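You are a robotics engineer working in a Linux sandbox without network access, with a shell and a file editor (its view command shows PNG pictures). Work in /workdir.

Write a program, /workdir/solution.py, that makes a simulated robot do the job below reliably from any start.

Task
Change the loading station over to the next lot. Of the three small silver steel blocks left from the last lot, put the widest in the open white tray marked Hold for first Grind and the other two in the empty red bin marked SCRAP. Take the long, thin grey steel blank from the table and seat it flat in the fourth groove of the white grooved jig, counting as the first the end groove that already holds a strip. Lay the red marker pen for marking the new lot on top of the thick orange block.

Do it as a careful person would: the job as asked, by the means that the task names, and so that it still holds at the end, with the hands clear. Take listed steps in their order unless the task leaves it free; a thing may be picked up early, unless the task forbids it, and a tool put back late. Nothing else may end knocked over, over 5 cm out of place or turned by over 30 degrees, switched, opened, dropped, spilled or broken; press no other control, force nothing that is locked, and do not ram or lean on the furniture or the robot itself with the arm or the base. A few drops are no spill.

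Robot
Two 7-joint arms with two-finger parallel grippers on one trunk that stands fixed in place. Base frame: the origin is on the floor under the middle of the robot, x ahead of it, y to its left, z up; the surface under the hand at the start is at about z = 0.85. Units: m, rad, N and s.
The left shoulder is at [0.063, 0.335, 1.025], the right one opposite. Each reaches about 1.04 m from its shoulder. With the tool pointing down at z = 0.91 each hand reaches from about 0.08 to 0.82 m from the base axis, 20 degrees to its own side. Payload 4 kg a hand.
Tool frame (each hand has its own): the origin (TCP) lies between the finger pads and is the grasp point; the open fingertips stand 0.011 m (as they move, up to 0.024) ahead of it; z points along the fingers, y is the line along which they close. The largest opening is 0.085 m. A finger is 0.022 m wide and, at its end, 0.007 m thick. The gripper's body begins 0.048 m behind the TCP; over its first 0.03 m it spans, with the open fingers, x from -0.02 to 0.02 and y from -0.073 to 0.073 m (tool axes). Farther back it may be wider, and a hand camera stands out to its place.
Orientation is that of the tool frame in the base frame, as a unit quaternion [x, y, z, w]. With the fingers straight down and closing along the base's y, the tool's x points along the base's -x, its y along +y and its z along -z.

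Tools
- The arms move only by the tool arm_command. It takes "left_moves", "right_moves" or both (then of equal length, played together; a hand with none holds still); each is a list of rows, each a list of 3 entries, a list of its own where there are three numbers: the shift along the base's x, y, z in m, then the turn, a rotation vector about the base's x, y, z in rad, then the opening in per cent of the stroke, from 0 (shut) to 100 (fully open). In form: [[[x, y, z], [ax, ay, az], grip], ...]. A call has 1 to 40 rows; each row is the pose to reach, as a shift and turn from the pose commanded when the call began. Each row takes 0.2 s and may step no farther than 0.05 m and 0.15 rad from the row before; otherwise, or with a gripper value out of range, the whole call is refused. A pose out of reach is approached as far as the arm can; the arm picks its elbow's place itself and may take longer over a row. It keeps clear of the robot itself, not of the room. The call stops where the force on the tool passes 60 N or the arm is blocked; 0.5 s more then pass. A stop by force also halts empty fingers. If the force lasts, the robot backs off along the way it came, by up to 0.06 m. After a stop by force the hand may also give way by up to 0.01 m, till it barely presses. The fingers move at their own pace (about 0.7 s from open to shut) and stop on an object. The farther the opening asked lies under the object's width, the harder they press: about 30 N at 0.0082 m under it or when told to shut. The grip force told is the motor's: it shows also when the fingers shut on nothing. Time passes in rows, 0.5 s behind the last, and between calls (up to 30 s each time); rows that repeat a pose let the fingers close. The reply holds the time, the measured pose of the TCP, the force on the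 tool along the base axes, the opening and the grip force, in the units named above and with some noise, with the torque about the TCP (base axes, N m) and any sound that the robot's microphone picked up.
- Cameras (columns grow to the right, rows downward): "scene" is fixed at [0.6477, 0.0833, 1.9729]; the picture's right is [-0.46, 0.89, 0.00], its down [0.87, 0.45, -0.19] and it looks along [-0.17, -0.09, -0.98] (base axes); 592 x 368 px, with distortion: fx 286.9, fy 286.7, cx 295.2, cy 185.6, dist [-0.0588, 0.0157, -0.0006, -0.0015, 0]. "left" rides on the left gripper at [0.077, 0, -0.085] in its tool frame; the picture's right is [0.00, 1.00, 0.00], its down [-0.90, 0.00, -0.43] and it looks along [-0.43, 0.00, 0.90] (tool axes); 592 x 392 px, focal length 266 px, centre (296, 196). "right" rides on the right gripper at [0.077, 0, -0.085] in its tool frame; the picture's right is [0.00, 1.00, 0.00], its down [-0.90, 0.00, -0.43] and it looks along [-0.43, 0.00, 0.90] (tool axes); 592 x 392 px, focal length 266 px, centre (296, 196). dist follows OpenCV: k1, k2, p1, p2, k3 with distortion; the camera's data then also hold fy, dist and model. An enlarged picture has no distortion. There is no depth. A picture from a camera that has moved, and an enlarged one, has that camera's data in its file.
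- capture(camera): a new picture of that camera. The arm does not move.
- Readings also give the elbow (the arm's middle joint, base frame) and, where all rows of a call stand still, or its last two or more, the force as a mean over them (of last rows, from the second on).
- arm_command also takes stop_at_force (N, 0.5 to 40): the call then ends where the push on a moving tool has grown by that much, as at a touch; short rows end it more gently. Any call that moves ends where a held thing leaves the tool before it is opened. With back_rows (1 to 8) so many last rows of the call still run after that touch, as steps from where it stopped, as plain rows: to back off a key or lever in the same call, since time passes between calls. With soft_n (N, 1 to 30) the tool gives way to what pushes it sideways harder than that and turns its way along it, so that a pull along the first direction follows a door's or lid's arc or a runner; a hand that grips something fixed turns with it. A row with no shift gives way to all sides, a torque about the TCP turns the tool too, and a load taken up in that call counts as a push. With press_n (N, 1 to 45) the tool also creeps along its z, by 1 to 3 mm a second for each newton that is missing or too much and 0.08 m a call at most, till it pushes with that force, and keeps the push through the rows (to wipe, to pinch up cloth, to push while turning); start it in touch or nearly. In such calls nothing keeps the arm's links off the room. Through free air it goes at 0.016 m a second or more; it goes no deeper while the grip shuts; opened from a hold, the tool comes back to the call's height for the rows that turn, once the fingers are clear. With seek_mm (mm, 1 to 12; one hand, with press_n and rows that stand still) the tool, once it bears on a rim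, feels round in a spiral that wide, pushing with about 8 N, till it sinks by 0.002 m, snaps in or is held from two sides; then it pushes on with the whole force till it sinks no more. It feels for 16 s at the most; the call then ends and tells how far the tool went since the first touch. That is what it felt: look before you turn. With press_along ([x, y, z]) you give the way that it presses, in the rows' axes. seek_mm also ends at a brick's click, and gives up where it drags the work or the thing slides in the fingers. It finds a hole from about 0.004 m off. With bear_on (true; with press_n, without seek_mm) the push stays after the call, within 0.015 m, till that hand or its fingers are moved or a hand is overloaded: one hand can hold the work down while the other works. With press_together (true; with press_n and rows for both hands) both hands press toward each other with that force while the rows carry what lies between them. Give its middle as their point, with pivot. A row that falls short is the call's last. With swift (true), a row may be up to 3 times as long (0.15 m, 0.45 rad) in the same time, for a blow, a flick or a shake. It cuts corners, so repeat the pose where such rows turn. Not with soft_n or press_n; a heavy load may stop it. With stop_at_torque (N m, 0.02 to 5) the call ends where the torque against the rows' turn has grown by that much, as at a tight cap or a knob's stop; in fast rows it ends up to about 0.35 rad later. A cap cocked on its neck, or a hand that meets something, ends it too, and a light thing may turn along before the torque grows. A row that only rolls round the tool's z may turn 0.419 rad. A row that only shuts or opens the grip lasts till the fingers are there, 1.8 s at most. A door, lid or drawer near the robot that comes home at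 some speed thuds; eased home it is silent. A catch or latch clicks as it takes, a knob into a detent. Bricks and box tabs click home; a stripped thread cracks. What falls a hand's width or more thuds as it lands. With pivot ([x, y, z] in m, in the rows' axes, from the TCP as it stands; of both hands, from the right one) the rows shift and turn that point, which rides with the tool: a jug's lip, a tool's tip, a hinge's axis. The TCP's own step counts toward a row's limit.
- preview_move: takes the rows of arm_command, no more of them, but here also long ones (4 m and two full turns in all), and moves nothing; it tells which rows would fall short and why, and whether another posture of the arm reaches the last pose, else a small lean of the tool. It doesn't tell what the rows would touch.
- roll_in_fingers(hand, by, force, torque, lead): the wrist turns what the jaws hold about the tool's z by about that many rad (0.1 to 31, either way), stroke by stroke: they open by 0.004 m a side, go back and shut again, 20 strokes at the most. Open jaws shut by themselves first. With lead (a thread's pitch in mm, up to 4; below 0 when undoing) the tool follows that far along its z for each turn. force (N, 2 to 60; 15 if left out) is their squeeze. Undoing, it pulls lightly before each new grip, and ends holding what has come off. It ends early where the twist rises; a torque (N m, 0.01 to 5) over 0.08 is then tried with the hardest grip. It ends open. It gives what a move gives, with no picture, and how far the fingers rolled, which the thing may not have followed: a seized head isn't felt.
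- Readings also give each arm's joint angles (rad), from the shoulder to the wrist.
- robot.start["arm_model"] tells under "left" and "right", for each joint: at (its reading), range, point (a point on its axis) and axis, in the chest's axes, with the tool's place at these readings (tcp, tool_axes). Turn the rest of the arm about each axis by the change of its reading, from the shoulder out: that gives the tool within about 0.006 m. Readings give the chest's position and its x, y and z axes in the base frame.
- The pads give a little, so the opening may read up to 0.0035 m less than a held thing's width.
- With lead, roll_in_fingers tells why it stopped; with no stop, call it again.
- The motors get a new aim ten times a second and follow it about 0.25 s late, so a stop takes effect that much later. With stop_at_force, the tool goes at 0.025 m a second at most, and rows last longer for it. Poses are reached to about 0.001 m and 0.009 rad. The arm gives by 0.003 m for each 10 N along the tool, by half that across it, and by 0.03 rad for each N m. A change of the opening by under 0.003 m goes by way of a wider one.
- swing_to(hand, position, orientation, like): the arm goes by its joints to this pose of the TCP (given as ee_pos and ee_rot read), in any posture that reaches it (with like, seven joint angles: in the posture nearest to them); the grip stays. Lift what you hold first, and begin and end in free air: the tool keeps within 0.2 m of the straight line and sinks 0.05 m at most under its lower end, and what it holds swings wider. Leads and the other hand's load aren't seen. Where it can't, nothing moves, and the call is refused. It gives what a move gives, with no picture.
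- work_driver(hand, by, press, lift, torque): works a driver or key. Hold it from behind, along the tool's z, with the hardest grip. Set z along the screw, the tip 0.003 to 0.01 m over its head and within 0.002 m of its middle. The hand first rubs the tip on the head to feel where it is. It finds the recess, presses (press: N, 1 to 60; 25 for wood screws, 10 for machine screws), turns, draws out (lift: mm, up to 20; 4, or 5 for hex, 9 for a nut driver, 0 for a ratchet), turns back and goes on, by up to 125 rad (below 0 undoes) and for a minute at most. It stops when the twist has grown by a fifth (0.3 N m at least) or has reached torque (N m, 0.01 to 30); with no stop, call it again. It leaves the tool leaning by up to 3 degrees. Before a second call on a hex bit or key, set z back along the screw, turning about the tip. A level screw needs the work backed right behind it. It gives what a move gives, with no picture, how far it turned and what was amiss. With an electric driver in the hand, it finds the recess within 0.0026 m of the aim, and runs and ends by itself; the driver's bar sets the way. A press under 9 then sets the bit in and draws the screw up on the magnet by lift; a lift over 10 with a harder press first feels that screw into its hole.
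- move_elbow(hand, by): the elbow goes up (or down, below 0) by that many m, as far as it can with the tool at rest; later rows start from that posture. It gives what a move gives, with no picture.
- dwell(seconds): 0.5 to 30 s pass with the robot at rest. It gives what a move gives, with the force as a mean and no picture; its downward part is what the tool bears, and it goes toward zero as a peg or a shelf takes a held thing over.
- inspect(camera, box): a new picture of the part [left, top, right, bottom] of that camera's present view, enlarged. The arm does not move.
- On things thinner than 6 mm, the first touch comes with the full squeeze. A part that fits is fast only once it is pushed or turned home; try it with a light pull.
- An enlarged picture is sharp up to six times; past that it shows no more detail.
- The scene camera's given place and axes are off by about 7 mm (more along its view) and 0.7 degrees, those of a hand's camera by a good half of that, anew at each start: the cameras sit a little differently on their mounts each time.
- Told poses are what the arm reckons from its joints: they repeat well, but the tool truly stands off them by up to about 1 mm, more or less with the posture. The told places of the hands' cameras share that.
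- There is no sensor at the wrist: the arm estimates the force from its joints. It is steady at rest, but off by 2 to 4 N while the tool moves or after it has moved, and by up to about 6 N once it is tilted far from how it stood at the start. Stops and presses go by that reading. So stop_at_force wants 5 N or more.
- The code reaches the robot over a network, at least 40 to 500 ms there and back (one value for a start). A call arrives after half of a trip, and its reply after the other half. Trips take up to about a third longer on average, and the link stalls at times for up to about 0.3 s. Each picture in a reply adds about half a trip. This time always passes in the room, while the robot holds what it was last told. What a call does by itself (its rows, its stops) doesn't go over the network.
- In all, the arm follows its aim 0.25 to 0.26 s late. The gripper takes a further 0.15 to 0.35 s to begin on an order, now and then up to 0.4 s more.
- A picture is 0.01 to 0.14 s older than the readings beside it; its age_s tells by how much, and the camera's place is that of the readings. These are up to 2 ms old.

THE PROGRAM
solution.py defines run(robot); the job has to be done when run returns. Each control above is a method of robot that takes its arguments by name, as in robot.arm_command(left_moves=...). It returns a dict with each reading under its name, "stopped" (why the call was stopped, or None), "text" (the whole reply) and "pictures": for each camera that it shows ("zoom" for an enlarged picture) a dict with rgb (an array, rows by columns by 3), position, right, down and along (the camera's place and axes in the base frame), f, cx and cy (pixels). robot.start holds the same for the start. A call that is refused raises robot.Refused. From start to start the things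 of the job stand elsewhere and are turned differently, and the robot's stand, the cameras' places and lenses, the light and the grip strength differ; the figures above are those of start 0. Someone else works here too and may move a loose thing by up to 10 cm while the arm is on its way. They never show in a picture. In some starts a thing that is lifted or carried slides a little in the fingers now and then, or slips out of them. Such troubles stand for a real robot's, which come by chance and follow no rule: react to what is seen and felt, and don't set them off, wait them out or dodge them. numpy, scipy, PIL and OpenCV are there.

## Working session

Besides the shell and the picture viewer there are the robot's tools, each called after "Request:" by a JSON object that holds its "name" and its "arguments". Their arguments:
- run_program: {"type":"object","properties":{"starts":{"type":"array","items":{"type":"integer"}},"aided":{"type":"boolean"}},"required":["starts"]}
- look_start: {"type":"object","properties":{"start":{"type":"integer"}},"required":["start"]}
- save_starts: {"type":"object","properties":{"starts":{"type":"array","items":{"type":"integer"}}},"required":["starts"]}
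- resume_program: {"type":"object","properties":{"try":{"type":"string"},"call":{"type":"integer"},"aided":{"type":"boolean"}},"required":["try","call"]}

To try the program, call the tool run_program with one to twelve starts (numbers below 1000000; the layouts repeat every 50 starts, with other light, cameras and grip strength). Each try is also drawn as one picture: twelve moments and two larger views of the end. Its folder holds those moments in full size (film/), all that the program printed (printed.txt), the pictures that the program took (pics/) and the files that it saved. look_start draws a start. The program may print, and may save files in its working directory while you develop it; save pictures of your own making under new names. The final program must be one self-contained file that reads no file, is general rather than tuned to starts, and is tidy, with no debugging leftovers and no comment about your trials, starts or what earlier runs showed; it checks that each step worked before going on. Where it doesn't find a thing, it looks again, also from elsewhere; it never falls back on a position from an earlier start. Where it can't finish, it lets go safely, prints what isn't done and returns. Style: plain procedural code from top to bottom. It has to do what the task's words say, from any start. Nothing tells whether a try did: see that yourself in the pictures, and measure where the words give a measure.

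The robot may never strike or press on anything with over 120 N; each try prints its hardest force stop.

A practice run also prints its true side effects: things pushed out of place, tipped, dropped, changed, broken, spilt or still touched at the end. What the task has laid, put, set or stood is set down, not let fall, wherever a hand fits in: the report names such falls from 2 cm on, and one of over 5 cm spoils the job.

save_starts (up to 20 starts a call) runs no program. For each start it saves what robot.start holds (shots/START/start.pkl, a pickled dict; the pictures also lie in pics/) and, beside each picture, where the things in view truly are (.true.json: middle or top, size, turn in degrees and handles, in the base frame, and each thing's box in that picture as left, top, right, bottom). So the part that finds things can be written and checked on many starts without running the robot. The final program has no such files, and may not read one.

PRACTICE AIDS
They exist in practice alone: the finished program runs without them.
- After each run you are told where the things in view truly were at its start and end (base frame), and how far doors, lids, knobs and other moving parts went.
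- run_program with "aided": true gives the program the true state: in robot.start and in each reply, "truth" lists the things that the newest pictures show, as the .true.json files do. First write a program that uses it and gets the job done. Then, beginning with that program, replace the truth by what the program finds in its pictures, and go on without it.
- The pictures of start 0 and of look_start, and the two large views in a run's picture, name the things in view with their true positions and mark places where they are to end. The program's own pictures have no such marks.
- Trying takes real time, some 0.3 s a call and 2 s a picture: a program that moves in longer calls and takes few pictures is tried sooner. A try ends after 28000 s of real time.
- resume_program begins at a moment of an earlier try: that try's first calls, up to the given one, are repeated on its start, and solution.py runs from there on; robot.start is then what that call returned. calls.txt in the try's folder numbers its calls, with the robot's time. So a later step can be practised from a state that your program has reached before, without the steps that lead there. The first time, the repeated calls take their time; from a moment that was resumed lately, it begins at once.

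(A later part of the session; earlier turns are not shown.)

Request:
{"name": "run_program", "arguments": {"starts": [7001,7006,7012,7017,7023,7028,7034,7039,7043,7048], "aided": false}}

```text
start 7001: the program ran to its end; ended at 472 s after 165 calls; force stops 0; side effects: none; picture: runs/069_start7001/film.png
truly, at the start (base frame, m): gauge block middle [0.36, -0.125, 0.854], turned 114.0 degrees; scrap bin middle [0.71, -0.261, 0.907], turned 0.0 degrees; gauge block middle [0.358, -0.223, 0.854], turned 162.0 degrees; gauge block middle [0.631, 0.137, 0.854], turned -138.0 degrees; parts tray middle [0.824, 0.232, 0.876], turned -90.0 degrees; steel blank middle [0.316, -0.072, 0.851], turned -91.0 degrees; fourth jig groove top [0.536, -0.186, 0.9], turned -90.0 degrees; marker pen middle [0.536, 0.163, 0.859], turned -32.0 degrees; stop block middle [0.559, -0.009, 0.875], turned -90.0 degrees; loading jig middle [0.536, -0.206, 0.878], turned -90.0 degrees; ground strip middle [0.536, -0.08, 0.902], turned 0.0 degrees; plastic guide middle [0.47, -0.493, 0.86], turned -91.0 degrees; plastic spacer middle [0.457, -0.511, 0.86], turned -91.0 degrees
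truly, at the end (base frame, m): scrap bin middle [0.71, -0.261, 0.907], turned 0.0 degrees; gauge block middle [0.711, -0.261, 0.858], turned 0.0 degrees; gauge block middle [0.808, 0.232, 0.858], turned 1.0 degrees; parts tray middle [0.824, 0.232, 0.876], turned -90.0 degrees; steel blank middle [0.537, -0.186, 0.902], turned 0.0 degrees; fourth jig groove top [0.536, -0.186, 0.9], turned -90.0 degrees; marker pen middle [0.559, 0.001, 0.91], turned 0.0 degrees; stop block middle [0.559, -0.009, 0.875], turned -90.0 degrees; acrylic frame middle [0.468, -0.662, 0.854], turned -92.0 degrees; plastic guide middle [0.47, -0.595, 0.86], turned -92.0 degrees; plastic spacer middle [0.456, -0.534, 0.862], turned -95.0 degrees; plastic spacer middle [0.466, -0.542, 0.86], turned -91.0 degrees; plastic spacer middle [0.457, -0.534, 0.86], turned -91.0 degrees; plastic spacer middle [0.465, -0.527, 0.86], turned -91.0 degrees; microfibre cloth middle [0.491, 0.569, 0.853], its own corners [[0.317, 0.73, 0.853], [0.332, 0.406, 0.854], [0.655, 0.415, 0.853], [0.64, 0.738, 0.855]], 100% lying open; plastic spacer middle [0.46, -0.519, 0.86], turned -91.0 degrees
truly, parts that move: line two start button slides from 0 (shut) to 4 (open) mm: -0 at the start, -0 to -0 on the way, -0 at the end; line two direction switch turns from -45 (shut) to 45 (open) degrees: 0 at the start, 0 to 0 on the way, 0 at the end

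start 7006: the program ran to its end; ended at 335 s after 134 calls; force stops 0; side effects: none; picture: runs/069_start7006/film.png
truly, at the start (base frame, m): gauge block middle [0.33, -0.212, 0.854], turned 65.0 degrees; scrap bin middle [0.66, -0.261, 0.907], turned 0.0 degrees; gauge block middle [0.331, -0.285, 0.854], turned 23.0 degrees; gauge block middle [0.58, 0.137, 0.854], turned -150.0 degrees; parts tray middle [0.77, 0.249, 0.876], turned 103.0 degrees; steel blank middle [0.263, 0.001, 0.851], turned -83.0 degrees; fourth jig groove top [0.486, -0.186, 0.9], turned -90.0 degrees; marker pen middle [0.438, 0.163, 0.859], turned -153.0 degrees; stop block middle [0.531, 0.062, 0.875], turned -92.0 degrees; ground strip middle [0.486, -0.079, 0.902], turned 0.0 degrees; loading jig middle [0.486, -0.205, 0.878], turned -90.0 degrees; plastic guide middle [0.42, -0.493, 0.86], turned -91.0 degrees; line two start button middle [0.823, -0.232, 0.982], slid to -0.0 (shut 0.0, open 0.004); plastic spacer middle [0.408, -0.511, 0.86], turned -91.0 degrees
truly, at the end (base frame, m): gauge block middle [0.661, -0.303, 0.858], turned 0.0 degrees; scrap bin middle [0.66, -0.261, 0.907], turned 0.0 degrees; gauge block middle [0.66, -0.263, 0.858], turned 0.0 degrees; gauge block middle [0.777, 0.252, 0.858], turned -78.0 degrees; parts tray middle [0.77, 0.249, 0.876], turned 103.0 degrees; steel blank middle [0.487, -0.186, 0.902], turned 0.0 degrees; fourth jig groove top [0.486, -0.186, 0.9], turned -90.0 degrees; marker pen middle [0.524, 0.072, 0.909], turned 178.0 degrees; stop block middle [0.531, 0.062, 0.875], turned -92.0 degrees; acrylic frame middle [0.418, -0.662, 0.854], turned -92.0 degrees; plastic guide middle [0.42, -0.595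, 0.86], turned -92.0 degrees; plastic spacer middle [0.416, -0.542, 0.86], turned -91.0 degrees; plastic spacer middle [0.406, -0.534, 0.862], turned -94.0 degrees; microfibre cloth middle [0.441, 0.569, 0.853], its own corners [[0.267, 0.73, 0.853], [0.282, 0.406, 0.854], [0.605, 0.415, 0.853], [0.59, 0.738, 0.855]], 100% lying open; plastic spacer middle [0.407, -0.534, 0.86], turned -91.0 degrees; plastic spacer middle [0.415, -0.527, 0.86], turned -91.0 degrees
truly, parts that move: line two start button slides from 0 (shut) to 4 (open) mm: -0 at the start, -0 to -0 on the way, -0 at the end; line two direction switch turns from -45 (shut) to 45 (open) degrees: 0 at the start, 0 to 0 on the way, 0 at the end

start 7012: the program ran to its end; ended at 382 s after 134 calls; force stops 0; side effects: none; picture: runs/069_start7012/film.png
truly, at the start (base frame, m): gauge block middle [0.307, -0.009, 0.854], turned -4.0 degrees; scrap bin middle [0.61, -0.211, 0.907], turned 0.0 degrees; gauge block middle [0.278, -0.217, 0.854], turned -24.0 degrees; gauge block middle [0.518, 0.162, 0.854], turned -77.0 degrees; parts tray middle [0.724, 0.282, 0.876], turned -90.0 degrees; steel blank middle [0.228, 0.116, 0.851], turned 93.0 degrees; fourth jig groove top [0.436, -0.136, 0.9], turned -90.0 degrees; marker pen middle [0.319, 0.21, 0.859], turned 12.0 degrees; stop block middle [0.459, 0.041, 0.875], turned -90.0 degrees; loading jig middle [0.436, -0.156, 0.878], turned -90.0 degrees; ground strip middle [0.436, -0.03, 0.902], turned 0.0 degrees; plastic guide middle [0.37, -0.443, 0.86], turned -91.0 degrees; plastic spacer middle [0.357, -0.461, 0.86], turned -91.0 degrees; plastic spacer middle [0.368, -0.469, 0.862], turned -95.0 degrees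; plastic spacer middle [0.36, -0.469, 0.86], turned -91.0 degrees
truly, at the end (base frame, m): gauge block middle [0.608, -0.192, 0.858], turned 0.0 degrees; scrap bin middle [0.61, -0.211, 0.907], turned 0.0 degrees; gauge block middle [0.602, -0.153, 0.858], turned 0.0 degrees; gauge block middle [0.704, 0.283, 0.858], turned 0.0 degrees; parts tray middle [0.724, 0.282, 0.876], turned -90.0 degrees; steel blank middle [0.436, -0.136, 0.902], turned -180.0 degrees; fourth jig groove top [0.436, -0.136, 0.9], turned -90.0 degrees; marker pen middle [0.458, 0.048, 0.909], turned 0.0 degrees; stop block middle [0.459, 0.041, 0.875], turned -90.0 degrees; acrylic frame middle [0.368, -0.612, 0.854], turned -92.0 degrees; microfibre cloth middle [0.391, 0.619, 0.853], its own corners [[0.217, 0.78, 0.853], [0.232, 0.456, 0.854], [0.555, 0.465, 0.853], [0.54, 0.788, 0.855]], 100% lying open; plastic guide middle [0.37, -0.545, 0.86], turned -92.0 degrees; plastic spacer middle [0.366, -0.492, 0.86], turned -91.0 degrees; plastic spacer middle [0.356, -0.484, 0.862], turned -95.0 degrees; plastic spacer middle [0.357, -0.484, 0.86], turned -91.0 degrees; plastic spacer middle [0.365, -0.477, 0.86], turned -91.0 degrees
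truly, parts that move: line two start button slides from 0 (shut) to 4 (open) mm: -0 at the start, -0 to -0 on the way, -0 at the end; line two direction switch turns from -45 (shut) to 45 (open) degrees: 0 at the start, 0 to 0 on the way, 0 at the end

start 7017: the program ran to its end; ended at 541 s after 190 calls; force stops 0; side effects: none; picture: runs/069_start7017/film.png
truly, at the start (base frame, m): gauge block middle [0.315, -0.187, 0.854], turned 154.0 degrees; scrap bin middle [0.684, -0.308, 0.907], turned -174.0 degrees; gauge block middle [0.27, -0.282, 0.854], turned 29.0 degrees; gauge block middle [0.595, 0.14, 0.854], turned 84.0 degrees; parts tray middle [0.749, 0.196, 0.876], turned -1.0 degrees; steel blank middle [0.378, 0.158, 0.851], turned -24.0 degrees; fourth jig groove top [0.486, -0.236, 0.9], turned -90.0 degrees; marker pen middle [0.49, 0.083, 0.859], turned 4.0 degrees; stop block middle [0.529, -0.04, 0.875], turned 88.0 degrees; ground strip middle [0.486, -0.13, 0.902], turned 0.0 degrees; loading jig middle [0.486, -0.256, 0.878], turned -90.0 degrees
truly, at the end (base frame, m): gauge block middle [0.688, -0.348, 0.858], turned -6.0 degrees; scrap bin middle [0.684, -0.308, 0.907], turned -174.0 degrees; gauge block middle [0.683, -0.31, 0.858], turned -163.0 degrees; gauge block middle [0.755, 0.198, 0.858], turned 90.0 degrees; parts tray middle [0.749, 0.196, 0.876], turned -1.0 degrees; steel blank middle [0.487, -0.236, 0.902], turned 180.0 degrees; fourth jig groove top [0.486, -0.237, 0.9], turned -90.0 degrees; marker pen middle [0.525, -0.051, 0.909], turned -2.0 degrees; stop block middle [0.529, -0.04, 0.875], turned 88.0 degrees; plastic guide middle [0.42, -0.645, 0.86], turned -92.0 degrees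; plastic spacer middle [0.406, -0.584, 0.862], turned -95.0 degrees; plastic spacer middle [0.416, -0.592, 0.86], turned -91.0 degrees; plastic spacer middle [0.407, -0.584, 0.86], turned -91.0 degrees; plastic spacer middle [0.415, -0.577, 0.86], turned -91.0 degrees; acrylic frame middle [0.418, -0.712, 0.854], turned -92.0 degrees; plastic spacer middle [0.418, -0.569, 0.862], turned -95.0 degrees
truly, parts that move: line two start button slides from 0 (shut) to 4 (open) mm: -0 at the start, -0 to -0 on the way, -0 at the end; line two direction switch turns from -45 (shut) to 45 (open) degrees: 0 at the start, 0 to 0 on the way, 0 at the end; line one start button slides from 0 (shut) to 4 (open) mm: -0 at the start, -0 to -0 on the way, -0 at the end

start 7023: the program ran to its end; ended at 361 s after 133 calls; force stops 0; side effects: none; picture: runs/069_start7023/film.png
truly, at the start (base frame, m): gauge block middle [0.287, -0.204, 0.854], turned -30.0 degrees; scrap bin middle [0.66, -0.311, 0.907], turned 0.0 degrees; gauge block middle [0.317, -0.364, 0.854], turned 128.0 degrees; gauge block middle [0.596, 0.108, 0.854], turned -42.0 degrees; parts tray middle [0.74, 0.183, 0.876], turned -96.0 degrees; steel blank middle [0.431, 0.025, 0.851], turned 179.0 degrees; fourth jig groove top [0.486, -0.236, 0.9], turned -90.0 degrees; marker pen middle [0.333, 0.099, 0.859], turned -179.0 degrees; stop block middle [0.509, -0.059, 0.875], turned -90.0 degrees; ground strip middle [0.486, -0.13, 0.902], turned 0.0 degrees; loading jig middle [0.486, -0.256, 0.878], turned -90.0 degrees
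truly, at the end (base frame, m): gauge block middle [0.659, -0.353, 0.858], turned 180.0 degrees; scrap bin middle [0.66, -0.311, 0.907], turned 0.0 degrees; gauge block middle [0.659, -0.313, 0.858], turned 1.0 degrees; gauge block middle [0.741, 0.183, 0.858], turned -7.0 degrees; parts tray middle [0.74, 0.183, 0.876], turned -96.0 degrees; steel blank middle [0.487, -0.236, 0.902], turned -180.0 degrees; fourth jig groove top [0.486, -0.236, 0.9], turned -90.0 degrees; marker pen middle [0.511, -0.049, 0.909], turned -179.0 degrees; stop block middle [0.509, -0.059, 0.875], turned -90.0 degrees; plastic guide middle [0.42, -0.645, 0.86], turned -92.0 degrees; plastic spacer middle [0.406, -0.584, 0.862], turned -95.0 degrees; plastic spacer middle [0.416, -0.592, 0.86], turned -91.0 degrees; plastic spacer middle [0.407, -0.584, 0.86], turned -91.0 degrees; plastic spacer middle [0.415, -0.577, 0.86], turned -91.0 degrees; acrylic frame middle [0.418, -0.712, 0.854], turned -92.0 degrees; plastic spacer middle [0.418, -0.569, 0.862], turned -95.0 degrees
truly, parts that move: line two start button slides from 0 (shut) to 4 (open) mm: -0 at the start, -0 to -0 on the way, -0 at the end; line one start button slides from 0 (shut) to 4 (open) mm: -0 at the start, -0 to -0 on the way, -0 at the end

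start 7028: the program ran to its end; ended at 369 s after 143 calls; force stops 0; side effects: none; picture: runs/069_start7028/film.png
truly, at the start (base frame, m): gauge block middle [0.235, -0.176, 0.854], turned 48.0 degrees; scrap bin middle [0.652, -0.301, 0.908], turned 169.0 degrees; gauge block middle [0.246, -0.333, 0.854], turned -87.0 degrees; gauge block middle [0.481, 0.145, 0.854], turned 97.0 degrees; parts tray middle [0.669, 0.169, 0.876], turned 153.0 degrees; steel blank middle [0.324, 0.018, 0.851], turned -173.0 degrees; fourth jig groove top [0.436, -0.236, 0.9], turned -90.0 degrees; marker pen middle [0.265, 0.113, 0.859], turned -54.0 degrees; stop block middle [0.459, -0.059, 0.875], turned -90.0 degrees; ground strip middle [0.436, -0.129, 0.902], turned 0.0 degrees; loading jig middle [0.436, -0.255, 0.878], turned -90.0 degrees
truly, at the end (base frame, m): gauge block middle [0.655, -0.26, 0.859], turned 170.0 degrees; scrap bin middle [0.652, -0.301, 0.908], turned 169.0 degrees; gauge block middle [0.642, -0.298, 0.859], turned 79.0 degrees; gauge block middle [0.673, 0.174, 0.858], turned 152.0 degrees; parts tray middle [0.669, 0.169, 0.876], turned 153.0 degrees; steel blank middle [0.437, -0.235, 0.902], turned 180.0 degrees; fourth jig groove top [0.436, -0.236, 0.9], turned -90.0 degrees; marker pen middle [0.459, -0.051, 0.909], turned 1.0 degrees; stop block middle [0.459, -0.059, 0.875], turned -90.0 degrees; plastic guide middle [0.37, -0.645, 0.86], turned -92.0 degrees; plastic spacer middle [0.366, -0.592, 0.86], turned -91.0 degrees; plastic spacer middle [0.356, -0.584, 0.862], turned -94.0 degrees; plastic spacer middle [0.357, -0.584, 0.86], turned -91.0 degrees; acrylic frame middle [0.368, -0.712, 0.854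], turned -92.0 degrees; plastic spacer middle [0.365, -0.577, 0.86], turned -91.0 degrees; plastic spacer middle [0.368, -0.569, 0.862], turned -94.0 degrees
truly, parts that move: line two start button slides from 0 (shut) to 4 (open) mm: -0 at the start, -0 to -0 on the way, -0 at the end; line two direction switch turns from -45 (shut) to 45 (open) degrees: 0 at the start, 0 to 0 on the way, 0 at the end

start 7034: the program ran to its end; ended at 329 s after 142 calls; force stops 0; side effects: none; picture: runs/069_start7034/film.png
truly, at the start (base frame, m): gauge block middle [0.343, -0.144, 0.854], turned 139.0 degrees; scrap bin middle [0.66, -0.211, 0.907], turned 0.0 degrees; gauge block middle [0.268, -0.204, 0.854], turned -32.0 degrees; gauge block middle [0.581, 0.262, 0.854], turned 44.0 degrees; parts tray middle [0.766, 0.293, 0.876], turned 97.0 degrees; steel blank middle [0.293, 0.02, 0.851], turned -79.0 degrees; fourth jig groove top [0.486, -0.136, 0.9], turned -90.0 degrees; marker pen middle [0.48, 0.208, 0.859], turned -155.0 degrees; stop block middle [0.509, 0.041, 0.875], turned -90.0 degrees; loading jig middle [0.486, -0.156, 0.878], turned -90.0 degrees; ground strip middle [0.486, -0.03, 0.902], turned 0.0 degrees; plastic guide middle [0.42, -0.443, 0.86], turned -91.0 degrees; plastic spacer middle [0.407, -0.461, 0.86], turned -91.0 degrees; plastic spacer middle [0.418, -0.469, 0.862], turned -95.0 degrees; plastic spacer middle [0.41, -0.469, 0.86], turned -91.0 degrees
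truly, at the end (base frame, m): scrap bin middle [0.66, -0.211, 0.907], turned 0.0 degrees; gauge block middle [0.661, -0.151, 0.858], turned -1.0 degrees; gauge block middle [0.712, 0.305, 0.858], turned -173.0 degrees; parts tray middle [0.766, 0.293, 0.876], turned 97.0 degrees; steel blank middle [0.485, -0.136, 0.902], turned 0.0 degrees; fourth jig groove top [0.486, -0.136, 0.9], turned -90.0 degrees; marker pen middle [0.51, 0.05, 0.909], turned -179.0 degrees; stop block middle [0.509, 0.041, 0.875], turned -90.0 degrees; acrylic frame middle [0.418, -0.612, 0.854], turned -92.0 degrees; microfibre cloth middle [0.441, 0.619, 0.853], its own corners [[0.267, 0.78, 0.853], [0.282, 0.456, 0.854], [0.605, 0.465, 0.853], [0.59, 0.788, 0.855]], 100% lying open; plastic guide middle [0.42, -0.545, 0.86], turned -92.0 degrees; plastic spacer middle [0.416, -0.492, 0.86], turned -91.0 degrees; plastic spacer middle [0.406, -0.484, 0.862], turned -95.0 degrees; plastic spacer middle [0.407, -0.484, 0.86], turned -91.0 degrees; plastic spacer middle [0.415, -0.477, 0.86], turned -91.0 degrees; plastic spacer middle [0.418, -0.469, 0.862], turned -95.0 degrees
truly, parts that move: line two start button slides from 0 (shut) to 4 (open) mm: -0 at the start, -0 to -0 on the way, -0 at the end; line two direction switch turns from -45 (shut) to 45 (open) degrees: 0 at the start, 0 to 0 on the way, 0 at the end

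start 7039: the program ran to its end; ended at 376 s after 136 calls; force stops 0; side effects: none; picture: runs/069_start7039/film.png
truly, at the start (base frame, m): gauge block middle [0.35, -0.159, 0.854], turned 3.0 degrees; scrap bin middle [0.66, -0.211, 0.907], turned 0.0 degrees; gauge block middle [0.295, -0.202, 0.854], turned 143.0 degrees; gauge block middle [0.561, 0.172, 0.854], turned 18.0 degrees; parts tray middle [0.724, 0.277, 0.876], turned 100.0 degrees; steel blank middle [0.324, 0.015, 0.851], turned 77.0 degrees; fourth jig groove top [0.486, -0.136, 0.9], turned -90.0 degrees; marker pen middle [0.297, 0.176, 0.859], turned -155.0 degrees; stop block middle [0.509, 0.041, 0.875], turned -90.0 degrees; loading jig middle [0.486, -0.156, 0.878], turned -90.0 degrees; ground strip middle [0.486, -0.03, 0.902], turned 0.0 degrees; plastic guide middle [0.42, -0.443, 0.86], turned -91.0 degrees; plastic spacer middle [0.407, -0.461, 0.86], turned -91.0 degrees; plastic spacer middle [0.418, -0.469, 0.862], turned -95.0 degrees; plastic spacer middle [0.41, -0.469, 0.86], turned -91.0 degrees
truly, at the end (base frame, m): gauge block middle [0.658, -0.172, 0.858], turned 0.0 degrees; scrap bin middle [0.66, -0.211, 0.907], turned 0.0 degrees; gauge block middle [0.659, -0.252, 0.858], turned -1.0 degrees; gauge block middle [0.705, 0.273, 0.858], turned 10.0 degrees; parts tray middle [0.724, 0.277, 0.876], turned 100.0 degrees; steel blank middle [0.488, -0.136, 0.902], turned 0.0 degrees; fourth jig groove top [0.486, -0.136, 0.9], turned -90.0 degrees; marker pen middle [0.507, 0.051, 0.909], turned -180.0 degrees; stop block middle [0.509, 0.041, 0.875], turned -90.0 degrees; acrylic frame middle [0.418, -0.612, 0.854], turned -92.0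 degrees; microfibre cloth middle [0.441, 0.619, 0.853], its own corners [[0.267, 0.78, 0.853], [0.282, 0.456, 0.854], [0.605, 0.465, 0.853], [0.59, 0.788, 0.855]], 100% lying open; plastic guide middle [0.42, -0.545, 0.86], turned -92.0 degrees; plastic spacer middle [0.416, -0.492, 0.86], turned -91.0 degrees; plastic spacer middle [0.406, -0.484, 0.862], turned -95.0 degrees; plastic spacer middle [0.407, -0.484, 0.86], turned -91.0 degrees; plastic spacer middle [0.415, -0.477, 0.86], turned -91.0 degrees
truly, parts that move: line two start button slides from 0 (shut) to 4 (open) mm: -0 at the start, -0 to -0 on the way, -0 at the end

start 7043: the program ran to its end; ended at 415 s after 151 calls; force stops 0; side effects: none; picture: runs/069_start7043/film.png
truly, at the start (base frame, m): gauge block middle [0.342, -0.224, 0.854], turned 179.0 degrees; scrap bin middle [0.66, -0.311, 0.907], turned 0.0 degrees; gauge block middle [0.298, -0.439, 0.854], turned 177.0 degrees; gauge block middle [0.55, 0.1, 0.854], turned 0.0 degrees; parts tray middle [0.733, 0.189, 0.876], turned 167.0 degrees; steel blank middle [0.336, -0.08, 0.851], turned -81.0 degrees; fourth jig groove top [0.486, -0.236, 0.9], turned -90.0 degrees; marker pen middle [0.352, 0.062, 0.859], turned -150.0 degrees; stop block middle [0.509, -0.059, 0.875], turned -90.0 degrees; loading jig middle [0.486, -0.256, 0.878], turned -90.0 degrees; ground strip middle [0.486, -0.13, 0.902], turned 0.0 degrees; plastic guide middle [0.42, -0.543, 0.86], turned -91.0 degrees; plastic spacer middle [0.407, -0.561, 0.86], turned -91.0 degrees; plastic spacer middle [0.418, -0.569, 0.862], turned -95.0 degrees; plastic spacer middle [0.41, -0.569, 0.86], turned -91.0 degrees; plastic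 spacer middle [0.415, -0.577, 0.86], turned -91.0 degrees
truly, at the end (base frame, m): gauge block middle [0.659, -0.352, 0.858], turned -1.0 degrees; scrap bin middle [0.66, -0.311, 0.907], turned 0.0 degrees; gauge block middle [0.659, -0.312, 0.858], turned 179.0 degrees; gauge block middle [0.694, 0.199, 0.858], turned 77.0 degrees; parts tray middle [0.733, 0.189, 0.876], turned 167.0 degrees; steel blank middle [0.487, -0.236, 0.902], turned 0.0 degrees; fourth jig groove top [0.486, -0.236, 0.9], turned -90.0 degrees; marker pen middle [0.509, -0.05, 0.909], turned 180.0 degrees; stop block middle [0.509, -0.059, 0.875], turned -90.0 degrees; plastic guide middle [0.42, -0.645, 0.86], turned -92.0 degrees; plastic spacer middle [0.406, -0.584, 0.862], turned -95.0 degrees; plastic spacer middle [0.416, -0.592, 0.86], turned -91.0 degrees; plastic spacer middle [0.407, -0.584, 0.86], turned -91.0 degrees; plastic spacer middle [0.415, -0.577, 0.86], turned -91.0 degrees; acrylic frame middle [0.418, -0.712, 0.854], turned -92.0 degrees; plastic spacer middle [0.418, -0.569, 0.862], turned -95.0 degrees
truly, parts that move: line two start button slides from 0 (shut) to 4 (open) mm: -0 at the start, -0 to -0 on the way, -0 at the end; line two direction switch turns from -45 (shut) to 45 (open) degrees: 0 at the start, 0 to 0 on the way, 0 at the end

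start 7048: the program ran to its end; ended at 726 s after 269 calls; force stops 0; side effects: none; picture: runs/069_start7048/film.png
truly, at the start (base frame, m): gauge block middle [0.244, -0.194, 0.854], turned 1.0 degrees; scrap bin middle [0.61, -0.311, 0.907], turned 0.0 degrees; gauge block middle [0.251, -0.362, 0.854], turned -121.0 degrees; gauge block middle [0.486, 0.129, 0.854], turned -11.0 degrees; parts tray middle [0.734, 0.21, 0.876], turned 84.0 degrees; steel blank middle [0.218, -0.078, 0.851], turned 97.0 degrees; fourth jig groove top [0.436, -0.236, 0.9], turned -90.0 degrees; marker pen middle [0.305, 0.089, 0.859], turned -172.0 degrees; stop block middle [0.459, -0.059, 0.875], turned -90.0 degrees; ground strip middle [0.436, -0.13, 0.902], turned 0.0 degrees; loading jig middle [0.436, -0.256, 0.878], turned -90.0 degrees
truly, at the end (base frame, m): scrap bin middle [0.61, -0.311, 0.907], turned 0.0 degrees; gauge block middle [0.611, -0.312, 0.858], turned 180.0 degrees; gauge block middle [0.734, 0.21, 0.858], turned -96.0 degrees; parts tray middle [0.734, 0.21, 0.876], turned 84.0 degrees; steel blank middle [0.437, -0.235, 0.902], turned 179.0 degrees; fourth jig groove top [0.436, -0.236, 0.9], turned -90.0 degrees; marker pen middle [0.434, -0.037, 0.858], turned 148.0 degrees; stop block middle [0.459, -0.059, 0.875], turned -90.0 degrees; plastic guide middle [0.37, -0.645, 0.86], turned -92.0 degrees; plastic spacer middle [0.366, -0.592, 0.86], turned -91.0 degrees; plastic spacer middle [0.356, -0.584, 0.862], turned -95.0 degrees; plastic spacer middle [0.357, -0.584, 0.86], turned -91.0 degrees; plastic spacer middle [0.365, -0.577, 0.86], turned -91.0 degrees; acrylic frame middle [0.368, -0.712, 0.854],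 turned -92.0 degrees; plastic spacer middle [0.368, -0.569, 0.862], turned -95.0 degrees; plastic spacer middle [0.36, -0.569, 0.86], turned -91.0 degrees
truly, parts that move: line two start button slides from 0 (shut) to 4 (open) mm: -0 at the start, -0 to -0 on the way, -0 at the end; line two direction switch turns from -45 (shut) to 45 (open) degrees: 0 at the start, 0 to 0 on the way, 0 at the end
Not done: lay the marker on the orange block (found no marker).
```

View /workdir/runs/069_start7048/film.png

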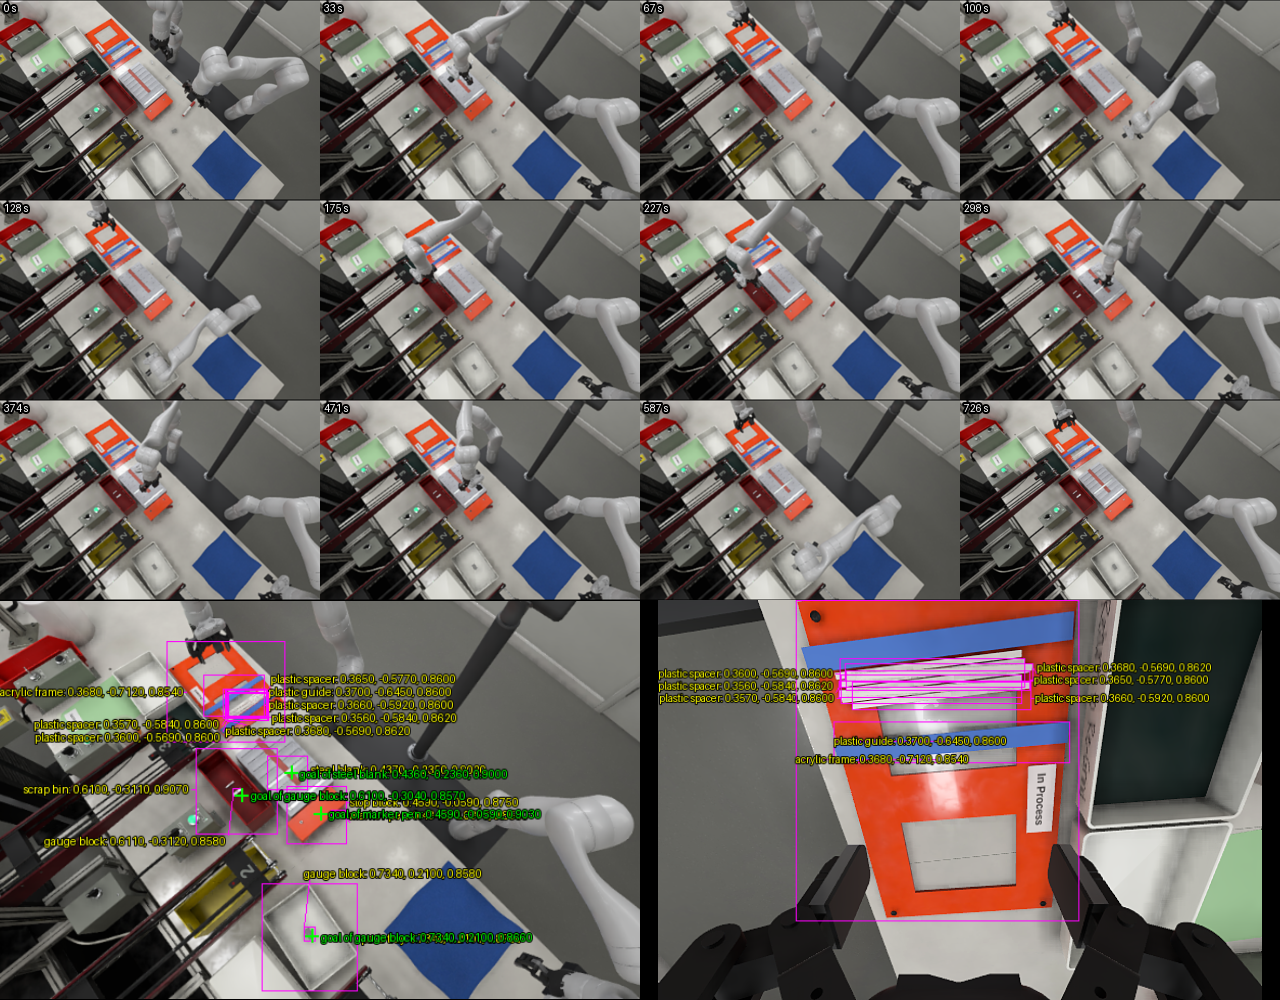

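```bash
cd /workdir && cat runs/069_start7048/printed.txt; awk '{print substr($0,1,150)}' runs/069_start7048/calls.txt | sed -n '105,275p'; ls runs/069_start7048/pics | tr '\n' ' '
```

```text
Not done: lay the marker on the orange block (found no marker).
105 282.1 s arm_command
106 282.9 s arm_command
107 285.0 s arm_command
108 286.4 s arm_command
109 290.1 s arm_command
110 290.3 s capture
111 292.6 s arm_command
112 292.7 s capture
113 293.7 s arm_command
114 294.6 s arm_command
115 298.1 s arm_command
116 299.5 s arm_command
117 300.8 s arm_command
118 301.7 s arm_command
119 303.3 s arm_command
120 303.4 s inspect
121 306.9 s arm_command
122 310.7 s arm_command
123 310.8 s capture
124 315.8 s arm_command
125 321.0 s arm_command
126 321.1 s inspect
127 323.8 s arm_command
128 324.8 s arm_command
129 325.6 s arm_command
130 332.6 s arm_command
131 332.7 s capture
132 334.4 s arm_command
133 335.8 s arm_command
134 337.9 s arm_command
135 338.6 s arm_command
136 342.3 s arm_command
137 342.4 s capture
138 351.0 s arm_command
139 351.1 s capture
140 358.9 s arm_command
141 359.0 s inspect
142 362.9 s arm_command
143 363.0 s inspect
144 364.9 s arm_command
145 365.0 s inspect
146 367.4 s arm_command
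147 367.5 s inspect
148 374.1 s arm_command
149 374.2 s inspect
150 376.5 s arm_command
151 376.6 s inspect
152 379.0 s arm_command
153 379.1 s inspect
154 388.2 s arm_command
155 388.3 s capture
156 398.2 s arm_command
157 398.4 s inspect
158 401.1 s arm_command
159 401.2 s inspect
160 403.5 s arm_command
161 403.6 s inspect
162 410.2 s arm_command
163 410.4 s inspect
164 412.7 s arm_command
165 414.1 s arm_command
166 414.9 s arm_command
167 418.6 s arm_command
168 418.7 s capture
169 420.6 s arm_command
170 423.8 s arm_command
171 423.9 s capture
172 432.9 s arm_command
173 433.0 s capture
174 441.7 s arm_command
175 441.8 s inspect
176 446.1 s arm_command
177 446.3 s inspect
178 450.6 s arm_command
179 450.8 s inspect
180 457.3 s arm_command
181 457.4 s inspect
182 460.6 s arm_command
183 460.7 s inspect
184 463.8 s arm_command
185 463.9 s inspect
186 470.6 s arm_command
187 470.6 s inspect
188 474.6 s arm_command
189 474.7 s capture
190 481.8 s arm_command
191 481.9 s capture
192 492.7 s arm_command
193 496.1 s swing_to
194 499.6 s arm_command
195 499.7 s inspect
196 502.3 s arm_command
197 502.4 s inspect
198 504.9 s arm_command
199 505.0 s inspect
200 508.8 s arm_command
201 508.9 s capture
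202 519.0 s arm_command
203 519.1 s inspect
204 522.2 s arm_command
205 522.3 s inspect
206 527.0 s arm_command
207 527.1 s capture
208 536.2 s arm_command
209 536.4 s inspect
210 538.8 s arm_command
211 538.9 s inspect
212 543.8 s arm_command
213 547.4 s arm_command
214 547.6 s capture
215 556.3 s arm_command
216 560.8 s arm_command
217 560.9 s inspect
218 563.4 s arm_command
219 563.5 s inspect
220 567.5 s arm_command
221 567.7 s inspect
222 571.2 s arm_command
223 571.3 s inspect
224 576.4 s arm_command
225 580.2 s arm_command
226 580.4 s capture
227 586.6 s arm_command
228 586.8 s capture
229 595.8 s arm_command
230 599.2 s arm_command
231 599.4 s capture
232 608.2 s arm_command
233 608.4 s inspect
234 612.5 s arm_command
235 612.6 s capture
236 619.0 s arm_command
237 619.1 s capture
238 626.4 s arm_command
239 626.5 s capture
240 637.5 s arm_command
241 637.6 s inspect
242 642.9 s arm_command
243 643.0 s inspect
244 647.4 s arm_command
245 647.5 s inspect
246 650.3 s arm_command
247 650.4 s inspect
248 654.5 s arm_command
249 654.7 s capture
250 663.9 s arm_command
251 664.0 s inspect
252 670.8 s arm_command
253 670.9 s inspect
254 673.6 s arm_command
255 673.7 s inspect
256 678.7 s arm_command
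257 683.1 s arm_command
258 683.2 s capture
259 691.5 s arm_command
260 691.6 s capture
261 699.6 s arm_command
262 704.1 s arm_command
263 704.2 s inspect
264 708.6 s arm_command
265 712.7 s arm_command
266 712.8 s capture
267 721.1 s arm_command
268 721.2 s inspect
269 726.1 s arm_command
000_left.json 000_left.png 000_right.json 000_right.png 000_scene.json 000_scene.png 001_right.json 001_right.png 005_left.json 005_left.png 008_left.json 008_left.png 012_right.json 012_right.png 015_right.json 015_right.png 017_right.json 017_right.png 020_right.json 020_right.png 022_right.json 022_right.png 025_right.json 025_right.png 027_right.json 027_right.png 028_right.json 028_right.png 035_left.json 035_left.png 038_left.json 038_left.png 041_left.json 041_left.png 044_zoom.json 044_zoom.png 054_left.json 054_left.png 056_left.json 056_left.png 059_left.json 059_left.png 061_left.json 061_left.png 070_left.json 070_left.png 072_left.json 072_left.png 076_right.json 076_right.png 079_zoom.json 079_zoom.png 089_right.json 089_right.png 097_right.json 097_right.png 100_right.json 100_right.png 102_zoom.json 102_zoom.png 112_right.json 112_right.png 120_right.json 120_right.png 123_left.json 123_left.png 127_zoom.json 127_zoom.png 137_right.json 137_right.png 139_right.json 139_right.png 148_zoom.json 148_zoom.png 151_left.json 151_left.png 155_zoom.json 155_zoom.png 161_right.json 161_right.png 167_right.json 167_right.png 170_right.json 170_right.png 172_zoom.json 172_zoom.png 174_zoom.json 174_zoom.png 176_zoom.json 176_zoom.png 178_zoom.json 178_zoom.png 181_zoom.json 181_zoom.png 183_zoom.json 183_zoom.png 185_zoom.json 185_zoom.png 187_right.json 187_right.png 190_zoom.json 190_zoom.png 192_zoom.json 192_zoom.png 194_zoom.json 194_zoom.png 196_zoom.json 196_zoom.png 201_right.json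 201_right.png 205_right.json 205_right.png 207_right.json 207_right.png 209_zoom.json 209_zoom.png 212_zoom.json 212_zoom.png 214_zoom.json 214_zoom.png 216_zoom.json 216_zoom.png 218_zoom.json 218_zoom.png 220_zoom.json 220_zoom.png 223_zoom.json 223_zoom.png 225_right.json 225_right.png 227_right.json 227_right.png 232_zoom.json 232_zoom.png 234_zoom.json 234_zoom.png 236_zoom.json 236_zoom.png 238_right.json 238_right.png 240_zoom.json 240_zoom.png 242_zoom.json 242_zoom.png 245_right.json 245_right.png 247_zoom.json 247_zoom.png 249_zoom.json 249_zoom.png 252_left.json 252_left.png 256_zoom.json 256_zoom.png 258_zoom.json 258_zoom.png 260_zoom.json 260_zoom.png 262_zoom.json 262_zoom.png 265_left.json 265_left.png 268_left.json 268_left.png 271_right.json 271_right.png 273_zoom.json 273_zoom.png 275_right.json 275_right.png 278_right.json 278_right.png 280_right.json 280_right.png 282_zoom.json 282_zoom.png 284_zoom.json 284_zoom.png 286_zoom.json 286_zoom.png 288_zoom.json 288_zoom.png 291_right.json 291_right.png 293_zoom.json 293_zoom.png 295_zoom.json 295_zoom.png 297_zoom.json 297_zoom.png 300_left.json 300_left.png 303_left.json 303_left.png 306_zoom.json 306_zoom.png 309_left.json 309_left.png 311_zoom.json 311_zoom.png 
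```

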